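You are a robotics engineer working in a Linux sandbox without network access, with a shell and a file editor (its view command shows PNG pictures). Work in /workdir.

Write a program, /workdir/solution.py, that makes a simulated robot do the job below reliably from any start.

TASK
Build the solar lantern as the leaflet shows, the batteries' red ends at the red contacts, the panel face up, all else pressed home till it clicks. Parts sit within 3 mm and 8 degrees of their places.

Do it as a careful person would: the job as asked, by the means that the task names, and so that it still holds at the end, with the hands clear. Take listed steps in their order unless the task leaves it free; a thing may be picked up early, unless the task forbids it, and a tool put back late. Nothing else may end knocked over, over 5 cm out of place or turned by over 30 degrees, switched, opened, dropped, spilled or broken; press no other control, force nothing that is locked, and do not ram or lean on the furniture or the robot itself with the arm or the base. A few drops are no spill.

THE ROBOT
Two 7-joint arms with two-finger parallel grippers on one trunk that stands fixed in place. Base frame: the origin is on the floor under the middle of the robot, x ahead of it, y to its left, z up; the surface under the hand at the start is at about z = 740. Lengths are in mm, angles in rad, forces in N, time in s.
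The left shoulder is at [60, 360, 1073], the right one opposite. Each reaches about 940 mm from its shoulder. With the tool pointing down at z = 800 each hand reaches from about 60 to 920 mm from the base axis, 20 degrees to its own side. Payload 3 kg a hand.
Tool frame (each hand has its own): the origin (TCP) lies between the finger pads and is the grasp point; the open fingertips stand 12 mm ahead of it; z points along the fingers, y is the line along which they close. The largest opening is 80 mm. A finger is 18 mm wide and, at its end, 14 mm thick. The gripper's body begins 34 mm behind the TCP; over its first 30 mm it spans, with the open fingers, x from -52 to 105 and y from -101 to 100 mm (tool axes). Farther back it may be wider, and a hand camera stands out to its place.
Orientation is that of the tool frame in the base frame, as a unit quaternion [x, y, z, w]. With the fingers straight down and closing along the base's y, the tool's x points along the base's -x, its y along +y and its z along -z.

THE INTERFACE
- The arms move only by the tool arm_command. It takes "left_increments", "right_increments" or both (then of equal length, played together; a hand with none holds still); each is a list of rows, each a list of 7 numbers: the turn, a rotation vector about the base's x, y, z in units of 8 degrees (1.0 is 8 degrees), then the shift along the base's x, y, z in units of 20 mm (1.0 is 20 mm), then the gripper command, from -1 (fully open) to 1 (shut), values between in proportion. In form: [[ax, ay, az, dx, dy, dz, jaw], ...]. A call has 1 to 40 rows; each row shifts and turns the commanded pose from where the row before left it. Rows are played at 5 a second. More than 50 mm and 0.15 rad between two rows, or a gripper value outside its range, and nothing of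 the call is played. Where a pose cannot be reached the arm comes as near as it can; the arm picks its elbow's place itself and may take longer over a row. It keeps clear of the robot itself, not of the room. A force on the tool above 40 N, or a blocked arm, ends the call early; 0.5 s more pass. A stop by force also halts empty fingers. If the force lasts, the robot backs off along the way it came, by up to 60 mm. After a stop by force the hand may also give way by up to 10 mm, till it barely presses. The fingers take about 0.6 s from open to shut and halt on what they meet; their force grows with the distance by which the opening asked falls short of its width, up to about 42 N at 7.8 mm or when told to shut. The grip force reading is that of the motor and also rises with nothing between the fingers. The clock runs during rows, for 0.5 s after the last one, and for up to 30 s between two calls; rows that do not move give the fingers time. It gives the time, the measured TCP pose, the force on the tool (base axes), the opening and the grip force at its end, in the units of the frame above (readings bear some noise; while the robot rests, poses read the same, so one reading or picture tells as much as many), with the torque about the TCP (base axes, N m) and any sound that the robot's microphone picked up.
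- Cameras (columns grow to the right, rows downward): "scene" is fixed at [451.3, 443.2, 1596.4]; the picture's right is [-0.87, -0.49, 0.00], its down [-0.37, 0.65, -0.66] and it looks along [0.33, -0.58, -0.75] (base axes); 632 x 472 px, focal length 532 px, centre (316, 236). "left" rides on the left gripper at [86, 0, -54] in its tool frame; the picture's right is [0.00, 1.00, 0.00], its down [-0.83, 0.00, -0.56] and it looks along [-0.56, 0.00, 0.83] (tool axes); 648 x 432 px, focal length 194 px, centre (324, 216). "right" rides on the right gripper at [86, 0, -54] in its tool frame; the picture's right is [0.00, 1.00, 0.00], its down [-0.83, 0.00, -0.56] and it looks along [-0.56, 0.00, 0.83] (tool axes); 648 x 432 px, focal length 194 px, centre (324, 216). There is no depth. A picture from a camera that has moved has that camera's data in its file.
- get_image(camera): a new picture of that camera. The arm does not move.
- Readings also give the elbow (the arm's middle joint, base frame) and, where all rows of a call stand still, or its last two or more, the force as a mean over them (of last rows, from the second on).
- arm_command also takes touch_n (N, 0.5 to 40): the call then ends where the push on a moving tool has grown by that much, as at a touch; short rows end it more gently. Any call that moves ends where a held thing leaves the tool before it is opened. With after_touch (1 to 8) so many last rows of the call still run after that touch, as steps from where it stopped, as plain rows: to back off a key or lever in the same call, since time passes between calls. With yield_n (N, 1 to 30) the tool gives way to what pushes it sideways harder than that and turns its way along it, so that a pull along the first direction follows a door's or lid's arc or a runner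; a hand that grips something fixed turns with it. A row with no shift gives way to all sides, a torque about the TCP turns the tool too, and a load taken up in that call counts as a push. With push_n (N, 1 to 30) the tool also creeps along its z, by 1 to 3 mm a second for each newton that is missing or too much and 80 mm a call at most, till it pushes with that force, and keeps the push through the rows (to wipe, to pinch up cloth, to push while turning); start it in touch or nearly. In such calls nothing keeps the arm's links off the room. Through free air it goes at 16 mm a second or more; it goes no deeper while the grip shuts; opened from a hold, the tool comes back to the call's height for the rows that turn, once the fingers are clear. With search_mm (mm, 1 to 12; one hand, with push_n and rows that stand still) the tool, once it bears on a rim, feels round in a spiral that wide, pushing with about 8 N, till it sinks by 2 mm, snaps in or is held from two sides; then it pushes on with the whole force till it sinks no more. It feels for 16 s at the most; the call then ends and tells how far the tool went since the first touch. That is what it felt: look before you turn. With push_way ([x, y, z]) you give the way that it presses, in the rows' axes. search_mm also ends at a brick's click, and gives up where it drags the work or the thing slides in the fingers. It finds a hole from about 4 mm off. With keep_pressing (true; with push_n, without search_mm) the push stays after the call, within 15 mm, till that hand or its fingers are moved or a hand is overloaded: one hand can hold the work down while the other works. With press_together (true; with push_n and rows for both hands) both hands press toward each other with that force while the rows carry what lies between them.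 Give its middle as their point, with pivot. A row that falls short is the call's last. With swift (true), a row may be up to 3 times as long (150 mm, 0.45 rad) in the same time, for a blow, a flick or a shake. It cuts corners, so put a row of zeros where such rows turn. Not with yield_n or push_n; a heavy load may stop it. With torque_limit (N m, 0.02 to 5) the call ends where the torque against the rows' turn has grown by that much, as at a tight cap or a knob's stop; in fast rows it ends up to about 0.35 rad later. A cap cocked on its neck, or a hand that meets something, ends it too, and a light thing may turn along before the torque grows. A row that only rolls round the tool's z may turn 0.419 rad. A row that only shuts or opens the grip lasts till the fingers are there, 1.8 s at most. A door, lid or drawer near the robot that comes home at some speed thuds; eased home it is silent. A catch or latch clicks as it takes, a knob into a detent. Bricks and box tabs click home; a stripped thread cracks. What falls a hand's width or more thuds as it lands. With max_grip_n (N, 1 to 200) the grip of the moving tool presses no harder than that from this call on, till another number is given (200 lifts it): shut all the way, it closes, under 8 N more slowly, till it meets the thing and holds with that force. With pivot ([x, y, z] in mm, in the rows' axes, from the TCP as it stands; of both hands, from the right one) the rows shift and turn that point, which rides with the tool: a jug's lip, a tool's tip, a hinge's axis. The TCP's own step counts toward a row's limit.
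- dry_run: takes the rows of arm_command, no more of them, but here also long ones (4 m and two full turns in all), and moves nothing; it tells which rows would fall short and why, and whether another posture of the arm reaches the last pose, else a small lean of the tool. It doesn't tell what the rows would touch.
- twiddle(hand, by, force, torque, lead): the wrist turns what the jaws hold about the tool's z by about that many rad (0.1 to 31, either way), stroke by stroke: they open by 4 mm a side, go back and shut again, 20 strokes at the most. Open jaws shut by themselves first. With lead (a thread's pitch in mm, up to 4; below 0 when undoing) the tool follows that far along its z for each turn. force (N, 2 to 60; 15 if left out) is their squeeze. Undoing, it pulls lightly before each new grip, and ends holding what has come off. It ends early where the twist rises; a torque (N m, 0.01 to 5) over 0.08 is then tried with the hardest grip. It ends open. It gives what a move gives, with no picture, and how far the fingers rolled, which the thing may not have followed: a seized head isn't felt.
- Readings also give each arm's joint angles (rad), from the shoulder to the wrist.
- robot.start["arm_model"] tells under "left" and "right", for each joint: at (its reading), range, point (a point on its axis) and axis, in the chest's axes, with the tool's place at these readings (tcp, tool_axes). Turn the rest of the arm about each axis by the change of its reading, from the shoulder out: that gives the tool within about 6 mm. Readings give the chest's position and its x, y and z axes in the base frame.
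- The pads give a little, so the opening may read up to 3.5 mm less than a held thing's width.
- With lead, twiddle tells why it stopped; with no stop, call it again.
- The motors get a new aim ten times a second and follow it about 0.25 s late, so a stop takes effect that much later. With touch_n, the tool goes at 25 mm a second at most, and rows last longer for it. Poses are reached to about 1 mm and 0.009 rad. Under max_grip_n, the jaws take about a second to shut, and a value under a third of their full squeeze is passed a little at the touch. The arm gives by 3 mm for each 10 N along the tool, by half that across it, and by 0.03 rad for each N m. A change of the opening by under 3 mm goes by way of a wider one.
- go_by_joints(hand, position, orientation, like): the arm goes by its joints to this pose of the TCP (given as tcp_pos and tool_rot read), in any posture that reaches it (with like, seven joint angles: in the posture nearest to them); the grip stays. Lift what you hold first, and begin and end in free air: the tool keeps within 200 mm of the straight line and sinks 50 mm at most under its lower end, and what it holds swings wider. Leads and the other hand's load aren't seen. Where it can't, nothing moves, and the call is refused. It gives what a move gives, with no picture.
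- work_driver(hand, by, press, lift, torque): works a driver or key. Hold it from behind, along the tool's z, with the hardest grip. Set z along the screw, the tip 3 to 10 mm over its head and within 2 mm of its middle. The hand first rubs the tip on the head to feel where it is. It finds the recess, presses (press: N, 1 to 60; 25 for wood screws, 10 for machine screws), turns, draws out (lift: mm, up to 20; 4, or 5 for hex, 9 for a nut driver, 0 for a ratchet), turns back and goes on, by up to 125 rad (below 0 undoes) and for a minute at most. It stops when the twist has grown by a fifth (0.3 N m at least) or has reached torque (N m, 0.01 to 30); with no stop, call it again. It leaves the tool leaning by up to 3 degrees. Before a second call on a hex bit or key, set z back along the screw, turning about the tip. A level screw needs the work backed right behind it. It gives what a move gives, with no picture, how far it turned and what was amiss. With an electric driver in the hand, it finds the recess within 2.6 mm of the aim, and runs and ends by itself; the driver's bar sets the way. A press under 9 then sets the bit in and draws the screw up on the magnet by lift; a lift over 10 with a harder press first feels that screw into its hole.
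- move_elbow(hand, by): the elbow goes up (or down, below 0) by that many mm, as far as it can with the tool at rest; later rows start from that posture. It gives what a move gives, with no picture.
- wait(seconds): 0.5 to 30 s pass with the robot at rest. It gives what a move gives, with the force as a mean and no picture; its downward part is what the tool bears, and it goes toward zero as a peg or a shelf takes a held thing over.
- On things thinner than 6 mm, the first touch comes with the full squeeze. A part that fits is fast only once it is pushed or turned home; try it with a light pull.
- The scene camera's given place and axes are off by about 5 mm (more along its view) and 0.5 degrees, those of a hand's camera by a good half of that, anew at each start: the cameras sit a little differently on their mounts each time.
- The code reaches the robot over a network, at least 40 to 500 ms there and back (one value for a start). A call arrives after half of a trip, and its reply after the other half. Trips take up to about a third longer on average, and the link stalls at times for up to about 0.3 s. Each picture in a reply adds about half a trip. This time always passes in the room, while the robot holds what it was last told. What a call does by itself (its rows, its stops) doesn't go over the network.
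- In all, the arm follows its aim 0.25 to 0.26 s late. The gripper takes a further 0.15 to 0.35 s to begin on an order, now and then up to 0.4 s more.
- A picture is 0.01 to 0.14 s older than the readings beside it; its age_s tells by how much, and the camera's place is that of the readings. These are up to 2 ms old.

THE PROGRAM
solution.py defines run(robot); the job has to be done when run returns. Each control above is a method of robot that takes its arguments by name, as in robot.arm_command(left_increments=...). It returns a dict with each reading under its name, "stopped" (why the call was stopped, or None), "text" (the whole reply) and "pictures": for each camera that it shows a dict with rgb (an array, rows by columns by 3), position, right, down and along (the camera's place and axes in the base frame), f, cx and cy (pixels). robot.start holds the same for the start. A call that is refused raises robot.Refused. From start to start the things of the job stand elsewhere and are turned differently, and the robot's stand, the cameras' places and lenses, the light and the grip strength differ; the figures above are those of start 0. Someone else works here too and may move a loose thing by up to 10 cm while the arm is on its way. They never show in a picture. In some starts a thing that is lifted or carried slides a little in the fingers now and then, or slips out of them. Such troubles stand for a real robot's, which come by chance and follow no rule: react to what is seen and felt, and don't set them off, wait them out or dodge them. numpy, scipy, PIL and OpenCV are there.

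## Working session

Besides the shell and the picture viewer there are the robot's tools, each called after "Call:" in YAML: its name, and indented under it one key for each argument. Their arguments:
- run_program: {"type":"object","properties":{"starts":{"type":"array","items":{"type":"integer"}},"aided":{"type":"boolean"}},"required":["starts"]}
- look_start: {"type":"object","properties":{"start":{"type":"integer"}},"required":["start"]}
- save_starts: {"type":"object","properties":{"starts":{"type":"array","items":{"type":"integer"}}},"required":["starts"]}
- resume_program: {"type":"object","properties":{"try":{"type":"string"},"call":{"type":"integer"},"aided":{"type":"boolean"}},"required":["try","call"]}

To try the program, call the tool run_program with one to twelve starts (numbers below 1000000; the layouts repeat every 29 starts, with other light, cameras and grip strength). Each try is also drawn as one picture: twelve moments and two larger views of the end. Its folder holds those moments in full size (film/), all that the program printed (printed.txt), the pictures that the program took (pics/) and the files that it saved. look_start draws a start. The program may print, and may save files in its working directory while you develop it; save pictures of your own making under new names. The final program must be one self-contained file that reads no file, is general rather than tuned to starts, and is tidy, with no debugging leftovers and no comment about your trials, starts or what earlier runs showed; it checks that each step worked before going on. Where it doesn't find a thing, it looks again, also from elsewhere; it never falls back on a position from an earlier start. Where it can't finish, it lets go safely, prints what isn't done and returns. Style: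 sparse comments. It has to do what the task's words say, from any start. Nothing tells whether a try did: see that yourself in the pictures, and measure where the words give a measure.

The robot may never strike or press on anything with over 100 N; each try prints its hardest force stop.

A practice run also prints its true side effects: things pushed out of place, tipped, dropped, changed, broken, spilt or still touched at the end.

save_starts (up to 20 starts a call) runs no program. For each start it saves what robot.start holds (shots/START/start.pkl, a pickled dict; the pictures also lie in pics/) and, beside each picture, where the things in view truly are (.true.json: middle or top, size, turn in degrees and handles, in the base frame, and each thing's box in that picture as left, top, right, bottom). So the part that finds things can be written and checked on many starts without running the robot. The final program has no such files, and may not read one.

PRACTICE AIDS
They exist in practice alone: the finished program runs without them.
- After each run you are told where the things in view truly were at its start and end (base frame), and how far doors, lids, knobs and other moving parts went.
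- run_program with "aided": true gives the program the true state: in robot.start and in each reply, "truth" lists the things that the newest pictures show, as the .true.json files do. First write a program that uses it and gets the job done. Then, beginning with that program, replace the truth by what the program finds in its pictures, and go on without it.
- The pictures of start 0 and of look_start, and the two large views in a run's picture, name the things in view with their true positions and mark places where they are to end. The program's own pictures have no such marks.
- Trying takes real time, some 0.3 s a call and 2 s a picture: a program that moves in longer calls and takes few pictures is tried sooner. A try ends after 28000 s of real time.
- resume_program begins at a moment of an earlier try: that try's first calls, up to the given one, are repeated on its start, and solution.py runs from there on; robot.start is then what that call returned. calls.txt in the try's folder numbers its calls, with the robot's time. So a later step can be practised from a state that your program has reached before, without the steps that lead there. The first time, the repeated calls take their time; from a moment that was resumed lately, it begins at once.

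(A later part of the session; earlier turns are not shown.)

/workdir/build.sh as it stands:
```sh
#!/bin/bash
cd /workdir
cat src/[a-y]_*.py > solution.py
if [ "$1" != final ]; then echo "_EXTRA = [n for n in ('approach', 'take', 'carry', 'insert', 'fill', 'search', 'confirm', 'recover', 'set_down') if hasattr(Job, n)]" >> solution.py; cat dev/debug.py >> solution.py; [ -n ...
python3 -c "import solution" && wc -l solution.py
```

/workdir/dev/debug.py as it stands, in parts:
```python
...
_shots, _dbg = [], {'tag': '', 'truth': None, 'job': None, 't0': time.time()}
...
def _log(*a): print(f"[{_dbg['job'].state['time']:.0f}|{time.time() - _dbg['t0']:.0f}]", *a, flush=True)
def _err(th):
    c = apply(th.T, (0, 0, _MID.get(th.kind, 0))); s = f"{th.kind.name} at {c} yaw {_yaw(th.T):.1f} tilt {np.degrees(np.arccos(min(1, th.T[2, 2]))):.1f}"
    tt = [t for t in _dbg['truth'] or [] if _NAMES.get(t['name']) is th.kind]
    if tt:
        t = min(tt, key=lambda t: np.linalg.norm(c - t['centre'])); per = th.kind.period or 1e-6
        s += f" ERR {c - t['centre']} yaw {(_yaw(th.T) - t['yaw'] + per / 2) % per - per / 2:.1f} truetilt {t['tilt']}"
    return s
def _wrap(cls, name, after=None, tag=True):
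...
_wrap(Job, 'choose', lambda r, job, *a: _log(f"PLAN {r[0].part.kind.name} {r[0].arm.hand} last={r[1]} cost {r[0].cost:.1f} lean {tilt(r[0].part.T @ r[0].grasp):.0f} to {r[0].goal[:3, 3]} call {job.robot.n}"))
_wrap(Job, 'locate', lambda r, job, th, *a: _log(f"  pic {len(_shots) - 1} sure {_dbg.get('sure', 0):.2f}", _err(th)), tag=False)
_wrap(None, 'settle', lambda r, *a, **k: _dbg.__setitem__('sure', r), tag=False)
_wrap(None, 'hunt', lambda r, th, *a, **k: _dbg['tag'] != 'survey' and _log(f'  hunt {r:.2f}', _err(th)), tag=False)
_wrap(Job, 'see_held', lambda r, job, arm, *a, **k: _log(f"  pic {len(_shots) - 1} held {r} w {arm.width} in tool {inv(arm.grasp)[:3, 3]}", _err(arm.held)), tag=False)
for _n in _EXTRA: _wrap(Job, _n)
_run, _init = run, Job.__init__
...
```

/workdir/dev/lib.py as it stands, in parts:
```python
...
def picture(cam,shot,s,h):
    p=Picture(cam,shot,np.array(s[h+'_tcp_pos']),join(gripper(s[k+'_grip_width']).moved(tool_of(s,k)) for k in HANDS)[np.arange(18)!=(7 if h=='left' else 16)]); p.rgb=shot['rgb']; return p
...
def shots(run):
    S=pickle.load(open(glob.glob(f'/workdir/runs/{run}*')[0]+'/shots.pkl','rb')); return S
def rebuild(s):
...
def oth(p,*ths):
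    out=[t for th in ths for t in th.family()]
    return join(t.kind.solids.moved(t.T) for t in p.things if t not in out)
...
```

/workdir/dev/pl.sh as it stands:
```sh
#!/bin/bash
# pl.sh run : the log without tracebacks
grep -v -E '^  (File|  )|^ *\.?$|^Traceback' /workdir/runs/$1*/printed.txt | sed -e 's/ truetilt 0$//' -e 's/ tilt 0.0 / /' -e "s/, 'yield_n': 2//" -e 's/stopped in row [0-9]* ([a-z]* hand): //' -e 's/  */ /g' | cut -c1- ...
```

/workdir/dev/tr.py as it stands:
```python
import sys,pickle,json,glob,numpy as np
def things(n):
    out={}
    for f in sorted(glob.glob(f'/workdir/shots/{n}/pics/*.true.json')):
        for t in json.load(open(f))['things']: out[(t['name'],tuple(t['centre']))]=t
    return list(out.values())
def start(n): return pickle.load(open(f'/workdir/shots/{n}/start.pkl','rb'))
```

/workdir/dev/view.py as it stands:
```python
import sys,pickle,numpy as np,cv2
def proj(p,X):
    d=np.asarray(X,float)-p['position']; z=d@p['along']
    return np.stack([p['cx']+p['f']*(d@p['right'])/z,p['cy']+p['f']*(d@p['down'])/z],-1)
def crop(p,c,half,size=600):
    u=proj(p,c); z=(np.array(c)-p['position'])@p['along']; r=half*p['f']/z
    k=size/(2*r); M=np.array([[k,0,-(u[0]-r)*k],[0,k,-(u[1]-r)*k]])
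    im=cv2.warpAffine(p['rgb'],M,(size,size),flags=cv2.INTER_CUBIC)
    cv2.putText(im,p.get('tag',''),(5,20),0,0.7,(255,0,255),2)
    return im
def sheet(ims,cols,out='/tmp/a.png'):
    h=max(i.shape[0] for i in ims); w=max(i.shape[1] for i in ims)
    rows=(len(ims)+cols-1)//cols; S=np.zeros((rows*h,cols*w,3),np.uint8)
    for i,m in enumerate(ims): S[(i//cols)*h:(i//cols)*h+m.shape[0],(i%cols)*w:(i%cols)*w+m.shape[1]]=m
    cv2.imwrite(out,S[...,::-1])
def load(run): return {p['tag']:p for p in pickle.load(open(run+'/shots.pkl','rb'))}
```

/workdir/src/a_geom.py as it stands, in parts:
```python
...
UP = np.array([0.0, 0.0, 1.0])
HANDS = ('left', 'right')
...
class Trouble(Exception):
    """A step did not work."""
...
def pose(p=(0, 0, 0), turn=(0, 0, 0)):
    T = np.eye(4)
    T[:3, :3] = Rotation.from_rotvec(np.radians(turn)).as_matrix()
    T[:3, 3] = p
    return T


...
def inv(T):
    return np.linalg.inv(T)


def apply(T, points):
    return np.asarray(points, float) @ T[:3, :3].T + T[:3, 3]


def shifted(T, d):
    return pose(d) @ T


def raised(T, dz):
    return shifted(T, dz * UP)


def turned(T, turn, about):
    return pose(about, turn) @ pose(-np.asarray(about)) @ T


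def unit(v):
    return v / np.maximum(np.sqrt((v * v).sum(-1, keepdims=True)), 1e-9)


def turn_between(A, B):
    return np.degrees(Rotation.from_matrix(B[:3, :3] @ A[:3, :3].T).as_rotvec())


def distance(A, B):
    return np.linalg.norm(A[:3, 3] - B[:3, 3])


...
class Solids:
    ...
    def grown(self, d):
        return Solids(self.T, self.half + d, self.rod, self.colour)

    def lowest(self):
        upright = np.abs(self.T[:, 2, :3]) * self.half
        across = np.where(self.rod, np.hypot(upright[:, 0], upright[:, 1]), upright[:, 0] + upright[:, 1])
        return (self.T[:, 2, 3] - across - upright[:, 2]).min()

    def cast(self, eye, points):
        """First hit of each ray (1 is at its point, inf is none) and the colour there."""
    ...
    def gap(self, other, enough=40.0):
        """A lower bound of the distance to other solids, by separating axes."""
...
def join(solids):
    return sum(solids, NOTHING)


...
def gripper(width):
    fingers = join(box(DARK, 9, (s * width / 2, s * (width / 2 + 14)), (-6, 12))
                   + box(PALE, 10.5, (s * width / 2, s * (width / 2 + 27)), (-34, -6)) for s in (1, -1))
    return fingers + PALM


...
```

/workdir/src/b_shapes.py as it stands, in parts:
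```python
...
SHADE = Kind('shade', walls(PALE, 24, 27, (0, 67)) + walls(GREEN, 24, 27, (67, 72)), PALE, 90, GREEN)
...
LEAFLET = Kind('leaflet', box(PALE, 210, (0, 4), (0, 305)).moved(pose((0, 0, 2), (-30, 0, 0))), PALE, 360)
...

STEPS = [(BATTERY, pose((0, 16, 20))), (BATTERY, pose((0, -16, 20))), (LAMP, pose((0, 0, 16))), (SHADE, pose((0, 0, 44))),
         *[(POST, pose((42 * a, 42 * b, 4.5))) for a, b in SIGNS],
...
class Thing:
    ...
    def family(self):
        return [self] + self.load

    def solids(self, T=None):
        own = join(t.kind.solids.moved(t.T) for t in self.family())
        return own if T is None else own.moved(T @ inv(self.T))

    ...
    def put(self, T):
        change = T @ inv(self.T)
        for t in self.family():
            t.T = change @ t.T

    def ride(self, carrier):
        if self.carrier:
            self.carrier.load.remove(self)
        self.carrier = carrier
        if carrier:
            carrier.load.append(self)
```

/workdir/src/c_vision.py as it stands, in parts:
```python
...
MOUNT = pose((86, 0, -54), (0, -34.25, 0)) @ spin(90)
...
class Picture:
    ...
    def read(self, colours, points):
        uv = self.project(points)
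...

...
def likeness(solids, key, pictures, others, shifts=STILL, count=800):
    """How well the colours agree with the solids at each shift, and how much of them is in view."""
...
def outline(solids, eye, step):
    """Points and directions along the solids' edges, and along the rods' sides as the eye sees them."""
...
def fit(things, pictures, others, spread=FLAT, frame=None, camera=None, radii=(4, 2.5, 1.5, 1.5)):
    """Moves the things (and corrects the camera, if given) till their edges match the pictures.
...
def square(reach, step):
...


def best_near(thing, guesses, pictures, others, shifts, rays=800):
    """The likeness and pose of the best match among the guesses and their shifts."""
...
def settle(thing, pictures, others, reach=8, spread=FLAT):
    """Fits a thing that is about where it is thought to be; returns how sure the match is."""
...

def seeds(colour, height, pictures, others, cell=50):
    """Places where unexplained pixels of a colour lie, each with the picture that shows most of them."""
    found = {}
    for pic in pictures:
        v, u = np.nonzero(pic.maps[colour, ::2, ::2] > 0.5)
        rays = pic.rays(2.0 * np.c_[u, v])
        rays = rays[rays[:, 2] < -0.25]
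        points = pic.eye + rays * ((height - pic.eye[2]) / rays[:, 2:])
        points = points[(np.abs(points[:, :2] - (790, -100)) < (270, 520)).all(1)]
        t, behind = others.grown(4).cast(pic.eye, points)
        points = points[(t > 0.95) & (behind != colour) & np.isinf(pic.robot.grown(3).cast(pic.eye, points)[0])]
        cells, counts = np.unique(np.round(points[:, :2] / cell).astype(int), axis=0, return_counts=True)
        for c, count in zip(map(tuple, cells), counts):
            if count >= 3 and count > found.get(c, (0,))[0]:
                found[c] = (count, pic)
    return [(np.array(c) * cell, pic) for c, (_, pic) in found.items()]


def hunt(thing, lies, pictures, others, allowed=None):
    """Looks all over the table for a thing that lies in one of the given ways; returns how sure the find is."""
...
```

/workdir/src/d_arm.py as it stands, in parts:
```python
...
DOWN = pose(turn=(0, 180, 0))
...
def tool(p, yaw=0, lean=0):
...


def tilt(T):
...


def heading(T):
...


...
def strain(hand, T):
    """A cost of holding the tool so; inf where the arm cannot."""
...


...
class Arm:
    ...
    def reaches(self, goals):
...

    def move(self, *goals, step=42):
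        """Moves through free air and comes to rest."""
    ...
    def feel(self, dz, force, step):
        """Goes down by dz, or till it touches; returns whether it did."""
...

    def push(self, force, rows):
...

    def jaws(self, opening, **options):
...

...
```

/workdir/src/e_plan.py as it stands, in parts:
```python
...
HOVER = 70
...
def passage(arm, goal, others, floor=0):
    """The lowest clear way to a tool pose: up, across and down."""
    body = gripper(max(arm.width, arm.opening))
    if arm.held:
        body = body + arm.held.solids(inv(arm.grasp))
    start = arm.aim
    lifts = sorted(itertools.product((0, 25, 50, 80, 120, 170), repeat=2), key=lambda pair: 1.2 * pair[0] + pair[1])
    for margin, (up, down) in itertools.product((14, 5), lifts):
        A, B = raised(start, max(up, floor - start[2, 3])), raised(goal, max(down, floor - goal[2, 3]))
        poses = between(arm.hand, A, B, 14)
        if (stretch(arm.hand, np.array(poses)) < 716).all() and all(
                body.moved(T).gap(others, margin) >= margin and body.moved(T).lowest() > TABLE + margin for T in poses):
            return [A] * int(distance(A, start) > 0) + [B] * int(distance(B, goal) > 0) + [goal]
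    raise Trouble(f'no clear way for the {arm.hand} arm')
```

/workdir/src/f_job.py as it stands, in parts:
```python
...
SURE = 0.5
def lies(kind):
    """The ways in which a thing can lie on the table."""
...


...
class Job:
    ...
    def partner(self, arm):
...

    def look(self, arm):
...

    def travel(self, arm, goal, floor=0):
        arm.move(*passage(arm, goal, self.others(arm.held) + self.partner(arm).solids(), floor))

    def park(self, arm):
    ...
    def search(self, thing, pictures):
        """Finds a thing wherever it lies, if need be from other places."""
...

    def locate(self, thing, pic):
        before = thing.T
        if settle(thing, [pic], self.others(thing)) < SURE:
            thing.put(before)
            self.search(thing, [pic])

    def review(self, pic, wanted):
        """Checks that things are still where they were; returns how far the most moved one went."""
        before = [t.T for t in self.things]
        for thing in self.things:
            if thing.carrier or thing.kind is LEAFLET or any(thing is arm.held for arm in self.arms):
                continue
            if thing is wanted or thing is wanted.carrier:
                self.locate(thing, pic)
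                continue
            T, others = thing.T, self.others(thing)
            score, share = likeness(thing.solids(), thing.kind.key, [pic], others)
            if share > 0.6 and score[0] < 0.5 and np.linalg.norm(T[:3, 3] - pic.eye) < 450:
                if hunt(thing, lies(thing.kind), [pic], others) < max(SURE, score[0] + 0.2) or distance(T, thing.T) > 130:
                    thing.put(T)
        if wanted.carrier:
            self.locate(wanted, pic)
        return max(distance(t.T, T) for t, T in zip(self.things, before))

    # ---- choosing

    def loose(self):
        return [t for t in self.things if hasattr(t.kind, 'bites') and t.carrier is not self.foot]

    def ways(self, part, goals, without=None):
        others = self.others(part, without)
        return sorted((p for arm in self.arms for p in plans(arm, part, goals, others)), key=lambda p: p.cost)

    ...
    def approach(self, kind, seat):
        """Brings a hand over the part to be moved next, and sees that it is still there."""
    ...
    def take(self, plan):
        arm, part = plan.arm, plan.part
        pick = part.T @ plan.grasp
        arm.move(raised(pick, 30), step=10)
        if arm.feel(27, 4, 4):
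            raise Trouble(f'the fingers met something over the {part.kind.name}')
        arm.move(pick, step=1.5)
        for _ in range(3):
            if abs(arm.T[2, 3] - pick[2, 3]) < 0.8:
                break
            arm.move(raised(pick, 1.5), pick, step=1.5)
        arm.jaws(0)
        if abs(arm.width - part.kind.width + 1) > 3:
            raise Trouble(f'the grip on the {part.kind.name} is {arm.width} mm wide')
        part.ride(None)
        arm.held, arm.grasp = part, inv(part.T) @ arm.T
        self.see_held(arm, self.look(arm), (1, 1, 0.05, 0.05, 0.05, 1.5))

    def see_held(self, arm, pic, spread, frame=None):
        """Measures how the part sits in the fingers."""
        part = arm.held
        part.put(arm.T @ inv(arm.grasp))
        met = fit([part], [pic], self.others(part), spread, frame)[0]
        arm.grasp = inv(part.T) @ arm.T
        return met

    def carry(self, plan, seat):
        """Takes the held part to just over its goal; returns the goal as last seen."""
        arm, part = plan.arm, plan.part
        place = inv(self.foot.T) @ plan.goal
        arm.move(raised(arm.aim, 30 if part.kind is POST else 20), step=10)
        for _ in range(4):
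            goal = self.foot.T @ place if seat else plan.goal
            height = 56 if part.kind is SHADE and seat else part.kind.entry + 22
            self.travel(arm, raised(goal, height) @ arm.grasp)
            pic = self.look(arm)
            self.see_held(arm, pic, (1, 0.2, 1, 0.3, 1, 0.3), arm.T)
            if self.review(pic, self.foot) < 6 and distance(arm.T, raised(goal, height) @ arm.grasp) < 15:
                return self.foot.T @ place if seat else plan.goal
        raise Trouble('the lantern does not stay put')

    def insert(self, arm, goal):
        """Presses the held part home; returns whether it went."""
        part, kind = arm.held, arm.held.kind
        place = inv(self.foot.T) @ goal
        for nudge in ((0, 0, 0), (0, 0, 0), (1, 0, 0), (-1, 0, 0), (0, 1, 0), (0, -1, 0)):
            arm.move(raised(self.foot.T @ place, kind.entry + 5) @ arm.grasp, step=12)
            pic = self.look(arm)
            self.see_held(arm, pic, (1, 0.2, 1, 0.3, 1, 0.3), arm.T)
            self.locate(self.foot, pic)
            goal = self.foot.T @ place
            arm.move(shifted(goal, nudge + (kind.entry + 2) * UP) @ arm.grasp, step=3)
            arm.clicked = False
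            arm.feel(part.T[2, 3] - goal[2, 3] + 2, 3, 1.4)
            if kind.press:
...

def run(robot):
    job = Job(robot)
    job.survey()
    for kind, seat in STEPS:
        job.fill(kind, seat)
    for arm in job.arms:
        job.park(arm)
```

```bash
cd /workdir; python3 - <<'E'
import re
p='src/f_job.py'; s=open(p).read()

a=s.index('    def locate(self'); b=s.index('    # ---- choosing')
s=s[:a]+'''    def locate(self, thing, pic):
        """Measures a thing that should be in the picture."""
        if thing.carrier:
            self.locate(thing.carrier, pic)
            score, share = likeness(thing.solids(), thing.kind.key, [pic], self.others(thing))
            if score[0] > SURE or share < 0.2:
                return
        before = thing.T
        if settle(thing, [pic], self.others(thing)) < SURE:
            thing.put(before)
            self.search(thing, [pic])

    def review(self, pic, wanted=None):
        """Checks that things are still where they were; returns how far the most moved one went."""
        before = [t.T for t in self.things]
        for thing in self.things:
            if thing.carrier or thing.kind is LEAFLET or wanted in thing.family() or any(thing is a.held for a in self.arms):
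                continue
            T, others = thing.T, self.others(thing)
            score, share = likeness(thing.solids(), thing.kind.key, [pic], others)
            if share > 0.6 and score[0] < 0.5 and np.linalg.norm(T[:3, 3] - pic.eye) < 450:
                if hunt(thing, lies(thing.kind), [pic], others) < max(SURE, score[0] + 0.2) or distance(T, thing.T) > 130:
                    thing.put(T)
        if wanted:
            self.locate(wanted, pic)
        return max(distance(t.T, T) for t, T in zip(self.things, before))

'''+s[b:]

a=s.index('        part.ride(None)\n        arm.held, arm.grasp'); b=s.index('def run(robot)')
s=s[:a]+'''        part.ride(None)
        arm.held, arm.grasp = part, plan.grasp @ pose((inv(pick) @ arm.T)[:3, 3] * (1, 0, 1))
        arm.move(raised(arm.aim, 30), step=10)

    def watch(self, arm):
        """Brings the other hand to where its camera sees the held part from the side."""
        helper, part = self.partner(arm), arm.held
        others = self.others() + join(arm.solids().moved(pose(dz * UP)).grown(12) for dz in (-35, 0, 60))
        helper.opening = 80
        for T in lookouts(helper.hand, part, arm.T, self.others(part) + arm.solids(), others)[:6]:
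            way = passage(helper, T, others)
            if way and helper.reaches(way):
                helper.move(*way)
                return [helper]
        return []

    def measure(self, arm, helpers, on_foot):
        """Sees where the lantern stands and how the part sits in the fingers."""
        part, foot = arm.held, self.foot
        pictures = [self.look(a) for a in [arm] + helpers]
        if on_foot:
            before = foot.T
            if settle(foot, pictures, self.others(foot)) < SURE:
                foot.put(before)
                raise Trouble('the lantern is not where it was')
            # Each camera is tied to the lantern, so that its errors drop out.
            for pic in pictures:
                T = foot.T
                fit([foot], [pic], self.others(foot), (1, 1, 0.5, 0.01, 0.01, 0.3), radii=(2, 1.5))
                pic.given = T @ inv(foot.T) @ pic.given
                foot.put(T)
        if in_fingers(part, arm.T, pictures, self.others(part)) < 0.35:
            raise Trouble(f'cannot see the {part.kind.name} in the fingers')
        arm.grasp = inv(part.T) @ arm.T

    def carry(self, arm, goal, wanted):
        """Takes the held part to well over its goal, which moves with the wanted thing."""
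        for _ in range(4):
            top = max(-t.kind.solids.moved(DOWN @ t.T).lowest() for t in wanted.family()) if wanted else 0
            height = max(50, top + 16 - goal[2, 3])
            self.travel(arm, raised(goal, height) @ arm.grasp)
            before = self.foot.T
            moved = self.review(self.look(arm), wanted)
            if wanted:
                goal = self.foot.T @ inv(before) @ goal
            if moved < 8 and distance(arm.T, raised(goal, height) @ arm.grasp) < 12:
                return goal
        raise Trouble('things do not stay put')

    def insert(self, arm, goal):
        """Presses the held part home."""
        part, kind = arm.held, arm.held.kind
        place = inv(self.foot.T) @ goal
        arm.move(raised(goal, kind.entry + 22) @ arm.grasp, step=20)
        helpers = self.watch(arm)
        self.measure(arm, helpers, True)
        for nudge in ((0, 0, 0), (0, 0, 0), (1, 0, 0), (-1, 0, 0), (0, 1, 0), (0, -1, 0)):
            arm.move(raised(self.foot.T @ place, kind.entry + 5) @ arm.grasp, step=12)
            self.measure(arm, helpers, True)
            goal = self.foot.T @ place
            arm.move(shifted(goal, nudge + (kind.entry + 2) * UP) @ arm.grasp, step=3)
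            arm.clicked = False
            arm.feel(part.T[2, 3] - goal[2, 3] + 2, 3, 1.4)
            if kind.press:
                arm.push(kind.press, 8)
                if not arm.clicked:
                    arm.push(kind.press + 10, 10)
                arm.push(1, 7)
            short = part.T[2, 3] - goal[2, 3]
            if arm.clicked or short < 2.5:
                part.put(goal)
                return helpers
            arm.move(raised(arm.aim, kind.entry + 5 - short), step=6)
        raise Trouble(f'the {kind.name} does not go in')

    def set_down(self, arm, goal):
        self.measure(arm, self.watch(arm), False)
        arm.move(raised(goal, 6) @ arm.grasp, step=12)
        arm.feel(10, 2.5, 1.2)
        arm.held.put(goal)

    def let_go(self, arm):
        part, arm.held = arm.held, None
        arm.jaws(min(80, part.kind.width + part.kind.narrow))
        arm.move(raised(arm.aim, HOVER), step=16)

    def confirm(self, part, arms):
        pictures = [self.look(arm) for arm in arms]
        self.locate(self.foot, pictures[0])

    def fill(self, kind, seat):
        for _ in range(8):
            plan, last = self.approach(kind, seat)
            arm, part = plan.arm, plan.part
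            self.take(plan)
            goal = self.carry(arm, plan.goal, self.foot if last else None)
            if not last:
                self.set_down(arm, goal)
                self.let_go(arm)
                continue
            helpers = self.insert(arm, goal)
            self.let_go(arm)
            part.ride(self.foot)
            self.confirm(part, [arm] + helpers)
            return
        raise Trouble(f'the {kind.name} is not in place')


'''+s[b:]
s=s.replace('''        arm.move(*passage(arm, goal, self.others(arm.held) + self.partner(arm).solids(), floor))
''','''        way = passage(arm, goal, self.others(arm.held) + self.partner(arm).solids().grown(10), floor)
        if not way:
            raise Trouble(f'no clear way for the {arm.hand} arm')
        arm.move(*way)
''')
open(p,'w').write(s)

p='src/e_plan.py'; s=open(p).read()
s=s.replace("    raise Trouble(f'no clear way for the {arm.hand} arm')\n","    return []\n")
s=s.rstrip('\n')+'''


def lookouts(hand, part, holder, screens, others):
    """Poses from which a hand's camera sees a held part across the jaws that hold it, the best first."""
    middle, body, rated = part.middle(), gripper(80), []
    points = outline(part.solids(), middle + 300 * holder[:3, 1], 8)[0]
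    for yaw, away, height, lean in itertools.product(range(-120, 121, 15), (150, 190, 240), (865, 895, 935), (20, 40)):
        T = tool(apply(pose((*middle[:2], height), yaw * UP), (-away, 0, 0)), yaw, lean)
        eye = apply(T, MOUNT[:3, 3])
        view = unit(middle - eye)
        cost = strain(hand, T) / 6 + np.linalg.norm(middle - eye) / 100 + 4 * (1 - abs(view @ holder[:3, 1]))
        if np.isfinite(cost) and view @ T[:3, 2] > 0.5 and body.moved(T).gap(others, 20) >= 20:
            rated.append((cost + 6 * (screens.cast(eye, points)[0] < 0.99).mean(), len(rated), T))
    return [T for _, _, T in sorted(rated)]
'''
open(p,'w').write(s)

p='src/c_vision.py'; s=open(p).read()
s=s.replace('''def seeds(''','''def in_fingers(part, holder, pictures, others):
    """Fits a held part, which may have slid or swung between the pads; returns how sure the match is."""
    axes, best = holder[:3, :3], (-1, part.T)
    slides = square(9, 1.5)[:, (0, 2, 1)] @ axes.T
    guesses = [turned(part.T, swing * axes[:, 1], holder[:3, 3]) for swing in np.arange(-30, 31, 2.5)]
    for bonus, T in ((0.04, part.T), (0, best_near(part, guesses, pictures, others, slides, 400)[1])):
        part.put(T)
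        met = fit([part], pictures, others, (3, 0.7, 3, 0.4, 4, 0.4), holder)[0]
        sure = likeness(part.solids(), part.kind.key, pictures, others)[0][0] * (0.5 + met / 2) + bonus
        if sure > best[0]:
            best = (sure, part.T)
    part.put(best[1])
    return best[0]


def seeds(''')
open(p,'w').write(s)

p='src/b_shapes.py'; s=open(p).read()
s=s.replace("(SHADE, pose((0, 0, 44)))","(SHADE, pose((0, 0, 42.5)))")
open(p,'w').write(s)

p='dev/debug.py'; s=open(p).read()
a=s.index("_wrap(Job, 'see_held'"); b=s.index('for _n in _EXTRA')
s=s[:a]+'''_wrap(None, 'in_fingers', lambda r, *a, **k: _dbg.__setitem__('held', r), tag=False)
_wrap(Job, 'measure', lambda r, job, arm, *a, **k: (_log(f"  pic {len(_shots) - 1} foot {_dbg.get('sure', 0):.2f}", _err(job.foot)[5:]), _log(f"     held {_dbg['held']:.2f} w {arm.width} slid {(inv(arm.grasp) @ _dbg['grasp'])[:3, 3]} {turn_between(np.eye(4), inv(arm.grasp) @ _dbg['grasp'])}", _err(arm.held))), tag=False)
_wrap(Job, 'take', lambda r, job, plan: _dbg.__setitem__('grasp', plan.arm.grasp), tag=False)
_wrap(Job, 'watch', lambda r, job, arm: _log('  watch', [(h.T[:3, 3], round(heading(h.T)), round(tilt(h.T))) for h in r], 'worker', round(heading(arm.T))), tag=False)
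'''+s[b:]
s=s.replace('''_wrap(Job, 'locate', lambda r, job, th, *a: _log(''','''_wrap(Job, 'locate', lambda r, job, th, *a: th.carrier or _log(''')
open(p,'w').write(s)
E
./build.sh; cat > /tmp/t3.py <<'E'
exec(open('/workdir/dev/lib.py').read())
S=shots('011_start18')
for i in (13,14,25,31,38):
    p=rebuild(S[i]); 
    if not p.held: print(i,p.tag); continue
    hand=S[i]['cam']; oh=HANDS[hand=='left']
    g=gripper(p.state[hand+'_grip_width']).moved(p.tool)
    t=time.time()
    others=oth(p)+join(g.moved(pose(dz*UP)).grown(12) for dz in (-35,0,60))
    L=lookouts(oh,p.held,p.tool,oth(p,p.held)+g,others); t1=time.time()
    T0=p.held.T; r=in_fingers(p.held,p.tool,[p],oth(p,p.held))
    print(p.tag,p.held.kind.name,hand,p.tool[:3,3],round(heading(p.tool)),len(L),[(T[:3,3].round(),round(heading(T)),round(tilt(T))) for T in L[:2]],round(t1-t,2),r,round(time.time()-t1,2),(p.held.T-T0)[:3,3])
E
OMP_NUM_THREADS=1 python3 /tmp/t3.py
```

```text
1219 solution.py
13_carry battery right [721.3 -67.  808.2] 117 164 [(array([ 559., -166.,  865.]), 30, 20), (array([ 559., -166.,  865.]), 30, 40)] 0.07 0.7897182780249682 0.14 [ 1.89 -4.57  2.24]
14_insert battery right [721.8 -67.9 792.7] 117 166 [(array([ 560., -167.,  865.]), 30, 20), (array([ 560., -167.,  865.]), 30, 40)] 0.07 0.8307901206729571 0.1 [ 1.55 -3.01  3.45]
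25_carry lamp unit left [708.3 -76.5 853.9] -34 142 [(array([ 614., -242.,  865.]), 60, 20), (array([ 660., -261.,  865.]), 75, 20)] 0.08 0.8197366438808156 0.12 [-0.98  0.6   0.36]
31_carry shade left [705.1 -74.8 900. ] -64 115 [(array([ 576., -150.,  895.]), 30, 40), (array([ 576., -150.,  865.]), 30, 40)] 0.07 0.5759527506898318 0.18 [-1.09  1.79  1.27]
38_insert post right [762.4 -94.2 864.8] 10 98 [(array([764.,  56., 865.]), -90, 40), (array([715.,  90., 895.]), -75, 20)] 0.06 1.0271794871794873 0.06 [ 1.54 -0.08 -0.84]
```

Call:
run_program:
  starts: [18,2,1]
  aided: true

```text
start 18: the program ran to its end; ended at 608 s after 358 calls; force stops 0; side effects: none; picture: runs/012_start18/film.png
truly, at the start (base frame, mm): lantern foot middle [708.0, -76.0, 756.0], turned -64.0 degrees; lantern solar panel middle [601.0, 92.0, 756.0], turned -106.0 degrees; red-ended battery middle [630.0, 192.0, 753.0], turned -16.0 degrees; red-ended battery middle [617.0, 148.0, 753.0], turned -16.0 degrees; lamp unit middle [768.0, 118.0, 774.0], turned -110.0 degrees; opal shade middle [859.0, 226.0, 776.0], turned -81.0 degrees; corner post middle [845.0, -213.0, 804.0], turned -91.0 degrees; corner post middle [844.0, -253.0, 804.0], turned -91.0 degrees; corner post middle [844.0, -293.0, 804.0], turned -91.0 degrees; corner post middle [843.0, -333.0, 804.0], turned -91.0 degrees; lantern roof middle [704.0, -282.0, 754.0], turned -115.0 degrees; panel frame middle [707.0, -428.0, 748.0], turned -114.0 degrees; parts rest middle [613.0, 134.0, 747.0], turned -106.0 degrees; post holder middle [844.0, -273.0, 752.0], turned -91.0 degrees
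truly, at the end (base frame, mm): lantern foot middle [706.0, -74.0, 756.0], turned -65.0 degrees; lantern solar panel middle [705.0, -74.0, 872.0], turned -65.0 degrees; lamp unit middle [706.0, -74.0, 790.0], turned -155.0 degrees; opal shade middle [706.0, -74.0, 818.0], turned -155.0 degrees; corner post middle [650.0, -54.0, 803.0], turned -80.0 degrees; corner post middle [726.0, -18.0, 803.0], turned -50.0 degrees; corner post middle [686.0, -130.0, 803.0], turned -80.0 degrees; corner post middle [762.0, -94.0, 803.0], turned -110.0 degrees; lantern roof middle [706.0, -74.0, 861.0], turned -65.0 degrees; panel frame middle [706.0, -74.0, 869.0], turned -65.0 degrees; parts rest middle [612.0, 133.0, 747.0], turned -106.0 degrees
                                                                                                                                                                                                                                                                                                                                                                                                                                                                                                                                                                                                                                                                                                                                                                                                                                                                                                                                                                                                                                                                                                                                                                                                                                                                                                                                                                                                                                                                                                                                                                                                                                                                                                                  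                                                                                                                                                                                                                                                                                                                                                                                                                                                                                                                                                                                                                                                                                                                                                                                                                                                                                .

start 2: the program ran to its end; ended at 670 s after 375 calls; force stops 0; side effects: sl panel is still touched; picture: runs/012_start2/film.png
truly, at the start (base frame, mm): lantern foot middle [707.0, -108.0, 756.0], turned -88.0 degrees; lantern solar panel middle [680.0, 71.0, 756.0], turned -80.0 degrees; red-ended battery middle [662.0, 173.0, 753.0], turned 10.0 degrees; red-ended battery middle [670.0, 129.0, 753.0], turned 10.0 degrees; lamp unit middle [788.0, 29.0, 774.0], turned -92.0 degrees; opal shade middle [803.0, 216.0, 776.0], turned -101.0 degrees; corner post middle [801.0, -242.0, 804.0], turned -74.0 degrees; corner post middle [812.0, -280.0, 804.0], turned -74.0 degrees; corner post middle [823.0, -319.0, 804.0], turned -74.0 degrees; corner post middle [834.0, -357.0, 804.0], turned -74.0 degrees; lantern roof middle [630.0, -264.0, 754.0], turned -66.0 degrees; panel frame middle [683.0,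 -420.0, 748.0], turned -80.0 degrees; parts rest middle [672.0, 114.0, 747.0], turned -80.0 degrees; post holder middle [818.0, -300.0, 752.0], turned -74.0 degrees
truly, at the end (base frame, mm): lantern foot middle [705.0, -106.0, 756.0], turned -88.0 degrees; lantern solar panel middle [701.0, -107.0, 883.0], turned -88.0 degrees; lamp unit middle [705.0, -106.0, 790.0], turned -88.0 degrees; opal shade middle [705.0, -106.0, 818.0], turned -88.0 degrees; corner post middle [749.0, -147.0, 803.0], turned -73.0 degrees; corner post middle [665.0, -150.0, 803.0], turned -58.0 degrees; corner post middle [745.0, -63.0, 803.0], turned -57.0 degrees; corner post middle [661.0, -66.0, 803.0], turned -58.0 degrees; lantern roof middle [705.0, -106.0, 861.0], turned -88.0 degrees; panel frame middle [683.0, -420.0, 748.0], turned -80.0 degrees; parts rest middle [672.0, 114.0, 747.0], turned -80.0 degrees; post holder middle [818.0, -300.0, 752.0], turned -74.0 degrees; leaflet middle [1052.0, -130.0, 873.0], turned -102.0 degrees
                                                                                                                                                                                                                                                                                                                                                                                                                                                                                                                                                                                                                                                                                                                                                                                                                                                                                                                                                                                                                                                                                                                                                                                                                                                                                                                                                                                                         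                                                                                                                                                                                                                                                                                                                                                                                                                                                                                                                                                                                                                                                                                                                                                                                                                                                                                                                                                                                                                                                                                                                                                                                         .

start 1: the program ran to its end; ended at 447 s after 263 calls; force stops 0; side effects: sl shade is still touched; sl post0 is still touched; picture: runs/012_start1/film.png
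truly, at the start (base frame, mm): lantern foot middle [794.0, -117.0, 756.0], turned -101.0 degrees; lantern solar panel middle [688.0, 58.0, 756.0], turned -84.0 degrees; red-ended battery middle [677.0, 162.0, 753.0], turned 6.0 degrees; red-ended battery middle [682.0, 117.0, 753.0], turned 6.0 degrees; lamp unit middle [859.0, 42.0, 774.0], turned -83.0 degrees; opal shade middle [824.0, 155.0, 776.0], turned -124.0 degrees; corner post middle [815.0, -256.0, 804.0], turned -61.0 degrees; corner post middle [834.0, -291.0, 804.0], turned -61.0 degrees; corner post middle [853.0, -326.0, 804.0], turned -61.0 degrees; corner post middle [873.0, -362.0, 804.0], turned -61.0 degrees; lantern roof middle [609.0, -261.0, 754.0], turned -79.0 degrees; panel frame middle [702.0, -420.0, 748.0], turned -69.0 degrees; parts rest middle [684.0, 102.0, 747.0], turned -84.0 degrees; post holder middle [844.0, -309.0, 752.0], turned -61.0 degrees
truly, at the end (base frame, mm): lantern foot middle [794.0, -116.0, 756.0], turned -101.0 degrees; lantern solar panel middle [688.0, 58.0, 756.0], turned -84.0 degrees; lamp unit middle [793.0, -117.0, 791.0], turned -102.0 degrees; opal shade middle [793.0, -118.0, 819.0], turned 168.0 degrees; corner post middle [818.0, -166.0, 823.0], turned -57.0 degrees; corner post middle [834.0, -291.0, 804.0], turned -61.0 degrees; corner post middle [853.0, -326.0, 804.0], turned -61.0 degrees; corner post middle [873.0, -362.0, 804.0], turned -61.0 degrees; lantern roof middle [609.0, -261.0, 754.0], turned -79.0 degrees; panel frame middle [702.0, -420.0, 748.0], turned -69.0 degrees; post holder middle [844.0, -309.0, 752.0], turned -61.0 degrees; leaflet middle [1052.0, -105.0, 873.0], turned -99.0 degrees; parts rest middle [684.0,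 102.0, 747.0], turned -84.0 degrees
                                                                                                                                                                                                                                                                                                                                                                                                                                                                                                                                                                                                                                                                                                                                                                                                                                                                                                                                                                                                                                                                                                                                                                                                                                                                                                                                                                                                                                                                                                                                                                                                                                                                                                                                                                                                                                                                                                                                                                                                                                                                                                                                                                                                                                                                                                                                                                                                                                                           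                                                                                                                                       .
```

```bash
cd /workdir; sed -i 's#/workdir/runs/$1\*/printed.txt#/workdir/runs/$1/printed.txt#' dev/pl.sh; sed -i "s#glob.glob(f'/workdir/runs/{run}\*')\[0\]+'/shots.pkl'#f'/workdir/runs/{run}/shots.pkl'#" dev/lib.py; dev/pl.sh 012_start18 190 | grep -v -E "push_n': 1\}|watch|touch_n': 4" | sed -n '11,200p' | cut -d']' -f2- | cut -c1-165
```

```text
 PLAN battery right last=True cost 2.7 lean 0 to [722.6 -68.8 760. ] call 23
 pic 10 sure 0.89 parts rest at [613.1 134.2 747.5] yaw -106.1 ERR [0.1 0.2 0.5] yaw -0.1
 pic 11 sure 0.87 parts rest at [612.9 134.4 747.5] yaw -106.1 ERR [-0.1 0.4 0.5] yaw -0.1
 pic 12 sure 0.90 foot at [708.3 -75.6 756.5] yaw -64.0 ERR [0.3 0.4 0.5] yaw 0.0
 dry left hand would fall short: row 5, 6, 7 (row 5: the arm would meet the other arm; short by 26.0 mm and 0.035 rad; no clear posture reaches the last pose from he
 pic 14 foot 0.87 at [708.4 -75.6 756.5] yaw -63.9 ERR [0.4 0.4 0.5] yaw 0.1
 held 0.68 w 12.8 slid [ 0.4 -0.1 -1. ] [0. 0.1 0.1] battery at [722.5 -68.9 804.4] yaw -63.8 tilt 0.1 ERR [ 0.5 -0.9 0.4] yaw 0.2 truetilt 4
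 pic 16 foot 0.88 at [708.3 -75.7 756.5] yaw -64.1 ERR [0.3 0.3 0.5] yaw -0.1
 held 0.68 w 12.8 slid [ 1.2 -0.1 -1.9] [0. 0.4 0.1] battery at [724.1 -69.8 787.7] yaw -63.8 tilt 0.4 ERR [ 1.1 -0.8 0.7] yaw 0.2 truetilt 4
 #45 r {'touch_n': 3} at [723.1, -67.4, 783.8] F [-0.4, -1.6, -0.3] w 12.8 touch; 
 #46 r {'push_n': 12} at [722.4, -67.6, 776.9] F [-4.0, -2.5, 7.4] w 12.8 
 #47 r {'push_n': 22} at [722.0, -67.6, 774.8] F [-4.2, -3.4, 7.1] w 12.9 
 pic 18 sure 0.85 foot at [707.6 -74.8 756.5] yaw -63.7 ERR [-0.4 0.2 0.5] yaw 0.3
 PLAN battery left last=True cost 3.6 lean 5 to [693.3 -81.8 760. ] call 54
 pic 19 sure 0.93 parts rest at [613.2 133.6 747.5] yaw -106.1 ERR [ 0.2 -0.4 0.5] yaw -0.1
 pic 20 sure 0.90 parts rest at [614.4 133. 747.5] yaw -106.5 ERR [ 1.4 -1. 0.5] yaw -0.5
 pic 21 sure 0.76 foot at [707.8 -75.5 756.5] yaw -63.7 ERR [-0.2 -0.5 0.5] yaw 0.3
 pic 23 foot 0.80 at [707.5 -75.6 756.5] yaw -63.9 ERR [-0.5 -0.6 0.5] yaw 0.1
 held 0.90 w 12.5 slid [ 1.3 -0.6 -1.1] [-0.1 0.1 -0.1] battery at [691.6 -83. 804.4] yaw -63.7 tilt 0.2 ERR [-0.4 -1. 0.4] yaw 0.3 truetilt 1
 pic 25 foot 0.72 at [707.7 -75.4 756.5] yaw -63.8 ERR [-0.3 -0.4 0.5] yaw 0.2
 held 0.84 w 12.5 slid [ 0.6 -0.6 -1.1] [-0.1 0.1 -0.1] battery at [693.4 -82.9 786.3] yaw -64.0 ERR [ 0.4 -0.9 0.3] yaw 0.0 truetilt 1
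 #79 l {'touch_n': 3} at [694.1, -81.4, 782.6] F [0.6, -0.4, 0.1] w 12.5 touch; t
 #80 l {'push_n': 12} at [694.4, -81.5, 774.1] F [-3.7, 2.1, 12.0] w 12.5 snap 
 pic 27 sure 0.79 foot at [707.4 -74.7 756.5] yaw -64.1 ERR [ 0.4 -0.7 0.5] yaw -0.1
 PLAN lamp unit left last=True cost 2.4 lean 5 to [707.4 -74.7 756. ] call 87
 pic 28 sure 0.96 lamp unit at [767.8 117.9 774. ] yaw 69.6 ERR [-0.2 -0.1 -0. ] yaw -0.4
 pic 29 sure 0.97 lamp unit at [767.9 117.7 774. ] yaw 69.7 ERR [-0.1 -0.3 0. ] yaw -0.3
 pic 30 sure 0.77 foot at [706.9 -74.2 756.5] yaw -64.1 ERR [-0.1 -0.2 0.5] yaw -0.1
 pic 32 foot 0.78 at [707.1 -74.1 756.5] yaw -64.0 ERR [ 0.1 -0.1 0.5] yaw -0.0
 held 0.86 w 17.2 slid [-0.6 -0. 0.1] [0.1 0.8 0.4] lamp unit at [707.2 -75.6 829.7] yaw 25.9 tilt 0.6 ERR [ 0.2 -0.6 -0.3] yaw -0.1
 pic 34 foot 0.74 at [707.2 -74.5 756.5] yaw -64.0 ERR [ 0.2 -0.5 0.5] yaw -0.0
 held 0.87 w 17.2 slid [-0.2 -0. 0.5] [0.3 0.6 0.4] lamp unit at [707.1 -74.4 813.5] yaw 26.2 tilt 0.4 ERR [ 0.1 -0.4 -0.5] yaw 0.2 truetilt 1
 #109 l {'touch_n': 3} at [707.5, -74.5, 815.1] F [-0.9, 0.9, -0.7] w 17.2 touch; 
 #110 l {'push_n': 15} at [707.7, -74.7, 811.9] F [-1.1, 2.1, 14.5] w 17.2 snap 
 pic 36 sure 0.85 foot at [706.8 -73.8 756.5] yaw -63.9 ERR [-0.2 0.2 0.5] yaw 0.1
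 PLAN shade left last=True cost 5.0 lean 10 to [706.8 -73.8 782.5] call 117
 pic 37 sure 0.87 shade at [858.8 225.8 776. ] yaw 8.9 ERR [-0.2 -0.2 0. ] yaw -0.1
 pic 38 sure 0.96 shade at [859. 226.3 776. ] yaw 9.4 ERR [0. 0.3 0. ] yaw 0.4
 pic 39 sure 0.86 foot at [706.5 -73.8 756.5] yaw -64.1 ERR [-0.5 0.2 0.5] yaw -0.1
 pic 41 foot 0.87 at [706.4 -73.7 756.5] yaw -64.1 ERR [-0.6 0.3 0.5] yaw -0.1
 held 0.59 w 53.7 slid [ 0.6 0. -0.6] [-0. -0.3 -0.2] shade at [705.6 -73.2 849.7] yaw -63.9 tilt 0.6 ERR [-0.4 -0.2 0.7] yaw 1.1
 pic 43 foot 0.87 at [706.5 -73.8 756.5] yaw -64.1 ERR [-0.5 0.2 0.5] yaw -0.1
 held 0.59 w 53.7 slid [1. 0.4 0.2] [ 0.1 -0.5 -0.5] shade at [706.5 -73.9 830.8] yaw -64.3 tilt 0.3 ERR [ 0.5 0.1 -0.2] yaw 0.7
 #139 l {'touch_n': 3} at [707.4, -75.5, 845.7] F [0.4, 0.8, -0.4] w 53.7 touch; t
 #140 l {'push_n': 15} at [708.0, -76.0, 840.1] F [-1.0, 1.4, 14.2] w 53.7 snap, pop 
 pic 45 sure 0.77 foot at [706.5 -74. 756.5] yaw -64.3 ERR [-0.5 -0. 0.5] yaw -0.3
 PLAN post right last=True cost 2.8 lean 5 to [762.6 -93.7 744.5] call 147
 pic 46 sure 0.82 post holder at [ 844.1 -272.2 752.5] yaw 89.0 ERR [0.1 0.8 0.5] yaw 0.0
 pic 47 sure 0.86 post holder at [ 843.9 -272.3 752.5] yaw 89.0 ERR [-0.1 0.7 0.5] yaw -0.0
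 pic 48 sure 0.84 foot at [706.3 -73.9 756.5] yaw -64.4 ERR [-0.7 0.1 0.5] yaw -0.4
 pic 50 foot 0.86 at [706.2 -74. 756.5] yaw -64.5 ERR [-0.8 0. 0.5] yaw -0.5
 held 0.94 w 7.0 slid [ 0.1 -0. -0.1] [-0.2 0.3 0. ] post at [761.3 -92.3 836.9] yaw 70.3 tilt 0.1 ERR [ 0.3 -0.3 -0.1] yaw 0.0
 pic 52 foot 0.87 at [706.2 -74. 756.5] yaw -64.6 ERR [-0.8 0. 0.5] yaw -0.6
 held 0.97 w 7.0 slid [-0.3 0. -2.4] [-0.3 0.3 0. ] post at [762.6 -92.7 822.2] yaw 70.3 tilt 0.3 ERR [-0.4 0.3 2.2] yaw 0.0 truetilt 1
 #168 r {'touch_n': 3} at [762.1, -94.3, 847.7] F [1.7, -0.3, 0.1] w 7.0 snap touch;
 #169 r {'push_n': 12} at [762.5, -94.0, 847.5] F [-1.2, -0.7, 11.2] w 7.0 
 pic 54 sure 0.84 foot at [705.9 -74.5 756.5] yaw -64.9 ERR [-1.1 0.5 0.5] yaw 0.1
 PLAN post right last=True cost 2.8 lean 5 to [ 685.6 -130.3 744.5] call 176
 pic 55 sure 0.82 post holder at [ 843.9 -272.5 752.5] yaw 89.0 ERR [-0.1 0.5 0.5] yaw -0.0
 pic 56 sure 0.79 post holder at [ 843.9 -272.5 752.5] yaw 88.9 ERR [-0.1 0.5 0.5] yaw -0.1
 pic 57 sure 0.80 foot at [706.2 -74.6 756.5] yaw -65.0 ERR [-0.8 0.4 0.5] yaw 0.0
 pic 59 foot 0.87 at [706.5 -74.4 756.5] yaw -64.8 ERR [-0.5 0.6 0.5] yaw 0.2
 held 0.84 w 7.1 slid [ 0.4 -0.1 -2.4] [ 0.2 -0. -0. ] post at [ 684.7 -131. 839.8] yaw 100.2 tilt 0.4 ERR [-0.3 0. 1.8] yaw -0.0
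 pic 61 foot 0.87 at [706.3 -74.2 756.5] yaw -65.0 ERR [-0.7 0.8 0.5] yaw 0.0
 held 0.85 w 7.1 slid [-0. -0.1 -1.9] [ 0.2 0.2 -0. ] post at [ 687.7 -129.9 820.9] yaw 100.7 tilt 0.1 ERR [-0.3 -0.9 1.9] yaw -0.0
 #197 r {'touch_n': 3} at [686.5, -130.2, 848.4] F [0.4, -1.0, -1.2] w 7.1 snap touch;
 #198 r {'push_n': 12} at [686.7, -130.2, 848.4] F [-2.4, -1.1, 13.0] w 7.1 
 pic 63 sure 0.85 foot at [705.9 -74.4 756.5] yaw -64.6 ERR [-0.1 0.6 0.5] yaw 0.4
 PLAN post right last=True cost 3.2 lean 5 to [725.9 -18.5 744.5] call 205
 pic 64 sure 0.79 post holder at [ 843.9 -272.7 752.5] yaw 88.9 ERR [-0.1 0.3 0.5] yaw -0.1
 pic 65 sure 0.85 post holder at [ 844. -272.6 752.5] yaw 88.9 ERR [-0. 0.4 0.5] yaw -0.1
 pic 66 sure 0.83 foot at [706.4 -74.7 756.5] yaw -64.9 ERR [0.4 0.3 0.5] yaw 0.1
 pic 68 foot 0.84 at [706.1 -74.5 756.5] yaw -65.2 ERR [0.1 0.5 0.5] yaw -0.2
 held 0.98 w 7.3 slid [-1.2 -0. -1.4] [ 0.1 0.2 -0. ] post at [727.9 -18.5 839.2] yaw 130.4 tilt 0.4 ERR [0.9 0.5 1.2] yaw -0.0
 pic 70 foot 0.87 at [706. -74.7 756.5] yaw -65.0 ERR [0. 0.3 0.5] yaw -0.0
 held 0.88 w 7.3 slid [-0.5 -0.1 -2.2] [ 0.2 0.2 -0. ] post at [726.2 -19.2 820.7] yaw 129.8 tilt 0.3 ERR [ 0.2 -0.2 1.7] yaw 0.0
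 #229 r {'touch_n': 3} at [725.9, -19.0, 848.2] F [0.7, 0.3, -1.8] w 7.3 snap touch;
 #230 r {'push_n': 12} at [726.2, -18.8, 848.1] F [-1.2, -0.9, 11.9] w 7.3 
 pic 72 sure 0.82 foot at [706.1 -74.4 756.5] yaw -64.9 ERR [ 0.1 -0.4 0.5] yaw 0.1
 PLAN post right last=True cost 3.4 lean 10 to [650.2 -54.2 744.5] call 237
 pic 73 sure 0.80 post holder at [ 844. -272.7 752.5] yaw 88.9 ERR [-0. 0.3 0.5] yaw -0.1
 pic 74 sure 0.82 post holder at [ 844. -272.8 752.5] yaw 88.9 ERR [-0. 0.2 0.5] yaw -0.1
 pic 75 sure 0.82 foot at [706. -74.4 756.5] yaw -64.8 ERR [ 0. -0.4 0.5] yaw 0.2
 pic 77 foot 0.87 at [706.3 -74.4 756.5] yaw -64.7 ERR [ 0.3 -0.4 0.5] yaw 0.3
 held 0.88 w 6.9 slid [-0.2 -0.2 -2. ] [-0.1 -0.1 0. ] post at [649.9 -53.5 838.7] yaw 100.1 ERR [-0.1 -0.5 1.7] yaw -0.0
 pic 79 foot 0.86 at [706.4 -74.6 756.5] yaw -64.8 ERR [ 0.4 -0.6 0.5] yaw 0.2
 held 0.89 w 6.9 slid [-0. -0.3 -2.6] [-0.1 -0.3 0. ] post at [650.5 -54.2 820.1] yaw 100.1 tilt 0.2 ERR [-0.5 -0.2 2.1] yaw -0.0
 #258 r {'touch_n': 3} at [649.6, -54.2, 847.9] F [-1.8, -1.3, -0.4] w 6.9 snap touch;
 #259 r {'push_n': 12} at [649.3, -54.2, 847.4] F [-0.2, 0.3, 11.1] w 6.9 
 pic 81 sure 0.88 foot at [705.8 -73.9 756.5] yaw -64.8 ERR [-0.2 0.1 0.5] yaw 0.2
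 PLAN roof right last=True cost 2.5 lean 0 to [705.8 -73.9 848. ] call 266
 pic 82 sure 0.99 roof at [ 704.2 -281.8 753.5] yaw -24.9 ERR [ 0.2 0.2 -0.5] yaw 0.1
 pic 83 sure 0.99 roof at [ 704.2 -281.7 753.5] yaw -24.9 ERR [ 0.2 0.3 -0.5] yaw 0.1
 pic 84 sure 0.95 foot at [705.8 -74.1 756.5] yaw -64.6 ERR [-0.2 -0.1 0.5] yaw 0.4
 pic 86 foot 0.87 at [706. -74.4 756.5] yaw -65.0 ERR [-0. -0.4 0.5] yaw -0.0
 held 0.82 w 43.1 slid [ 0.3 0. -0.2] [ 0. -0.4 -0.2] roof at [705.6 -75.1 893.1] yaw 25.6 tilt 0.4 ERR [-0.4 -0.1 0.1] yaw 0.6
 pic 88 foot 0.85 at [706.1 -74.3 756.5] yaw -64.8 ERR [ 0.1 -0.3 0.5] yaw 0.2
 held 0.82 w 43.1 slid [ 0.2 -0.1 -0.3] [ 0.1 -0.5 -0.2] roof at [705.8 -75.1 875.9] yaw 25.0 tilt 0.1 ERR [-0.2 -0.1 -0.1] yaw 0.0
 #288 r {'touch_n': 3} at [706.9, -72.7, 878.7] F [-0.8, -0.8, -0.4] w 43.1 touch; 
 #289 r {'push_n': 20} at [707.7, -73.3, 874.6] F [-1.9, -0.7, 18.1] w 43.1 snap, pop 
 pic 90 sure 0.87 foot at [706. -74.5 756.5] yaw -64.6 ERR [-0. -0.5 0.5] yaw 0.4
 PLAN solar panel right last=True cost 1.7 lean 0 to [705.9 -74.5 871. ] call 296
 pic 91 sure 0.93 parts rest at [613.3 132.7 747.5] yaw -106.4 ERR [ 1.3 -0.3 0.5] yaw -0.4
 pic 92 sure 0.80 parts rest at [612.4 133.1 747.5] yaw -106.2 ERR [0.4 0.1 0.5] yaw -0.2
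 pic 93 sure 0.94 foot at [705.9 -74.6 756.5] yaw -64.7 ERR [-0.1 -0.6 0.5] yaw 0.3
 pic 95 foot 0.87 at [706.2 -74.3 756.5] yaw -64.9 ERR [ 0.2 -0.3 0.5] yaw 0.1
 held 0.72 w 43.1 slid [-0.6 0. -0.8] [ 0.2 0.3 -0.2] solar panel at [706.8 -73.5 898.8] yaw -64.8 tilt 0.4 ERR [0.8 0.5 0.8] yaw 0.2 truetilt 1
 pic 97 foot 0.92 at [706.1 -74.3 756.5] yaw -64.8 ERR [ 0.1 -0.3 0.5] yaw 0.2
 held 0.77 w 43.1 slid [-0. 0.1 -0.9] [ 0.3 0.1 -0.2] solar panel at [706.4 -73.7 880.8] yaw -64.7 tilt 0.3 ERR [0.4 0.3 0.8] yaw 0.3 truetilt 1
 #321 r {'touch_n': 3} at [706.5, -73.2, 882.5] F [-0.1, -0.3, 0.2] w 43.1 touch; 
 pic 99 sure 0.86 foot at [705.9 -74.3 756.5] yaw -64.6 ERR [-0.1 -0.3 0.5] yaw 0.4
 PLAN panel frame right last=True cost 1.8 lean 0 to [705.9 -74.3 861. ] call 327
 pic 100 sure 0.89 panel frame at [ 707.5 -427.8 748.5] yaw 65.5 ERR [0.5 0.2 0.5] yaw -0.5
 pic 101 sure 0.88 panel frame at [ 707.1 -427.9 748.5] yaw 65.8 ERR [0.1 0.1 0.5] yaw -0.2
 pic 102 sure 0.87 foot at [706.1 -74.1 756.5] yaw -64.7 ERR [ 0.1 -0.1 0.5] yaw 0.3
 pic 104 foot 0.85 at [706.4 -74.4 756.5] yaw -64.8 ERR [ 0.4 -0.4 0.5] yaw 0.2
 held 0.78 w 57.3 slid [-0.1 -0. -1.4] [0.2 0.2 0.1] panel frame at [706.4 -73.5 906.9] yaw 114.8 tilt 0.2 ERR [ 0.4 -0.5 0.9] yaw -0.2
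 pic 106 foot 0.82 at [706.3 -74.3 756.5] yaw -64.7 ERR [ 0.3 -0.3 0.5] yaw 0.3
 held 0.82 w 57.3 slid [ 0.1 -0.3 -1.3] [0.2 0.3 0.2] panel frame at [707.5 -74. 887.9] yaw 114.8 tilt 0.4 ERR [0.5 0. 0.9] yaw -0.2
 #349 r {'touch_n': 3} at [707.5, -72.9, 890.5] F [-0.1, -0.7, 0.7] w 57.3 touch; 
 #350 r {'push_n': 15} at [707.2, -73.3, 875.8] F [-3.3, -0.5, 13.3] w 57.3 snap 
 pic 108 sure 0.93 foot at [705.7 -74.3 756.5] yaw -64.8 ERR [-0.3 -0.3 0.5] yaw 0.2
 END pictures 109 calls 358
```

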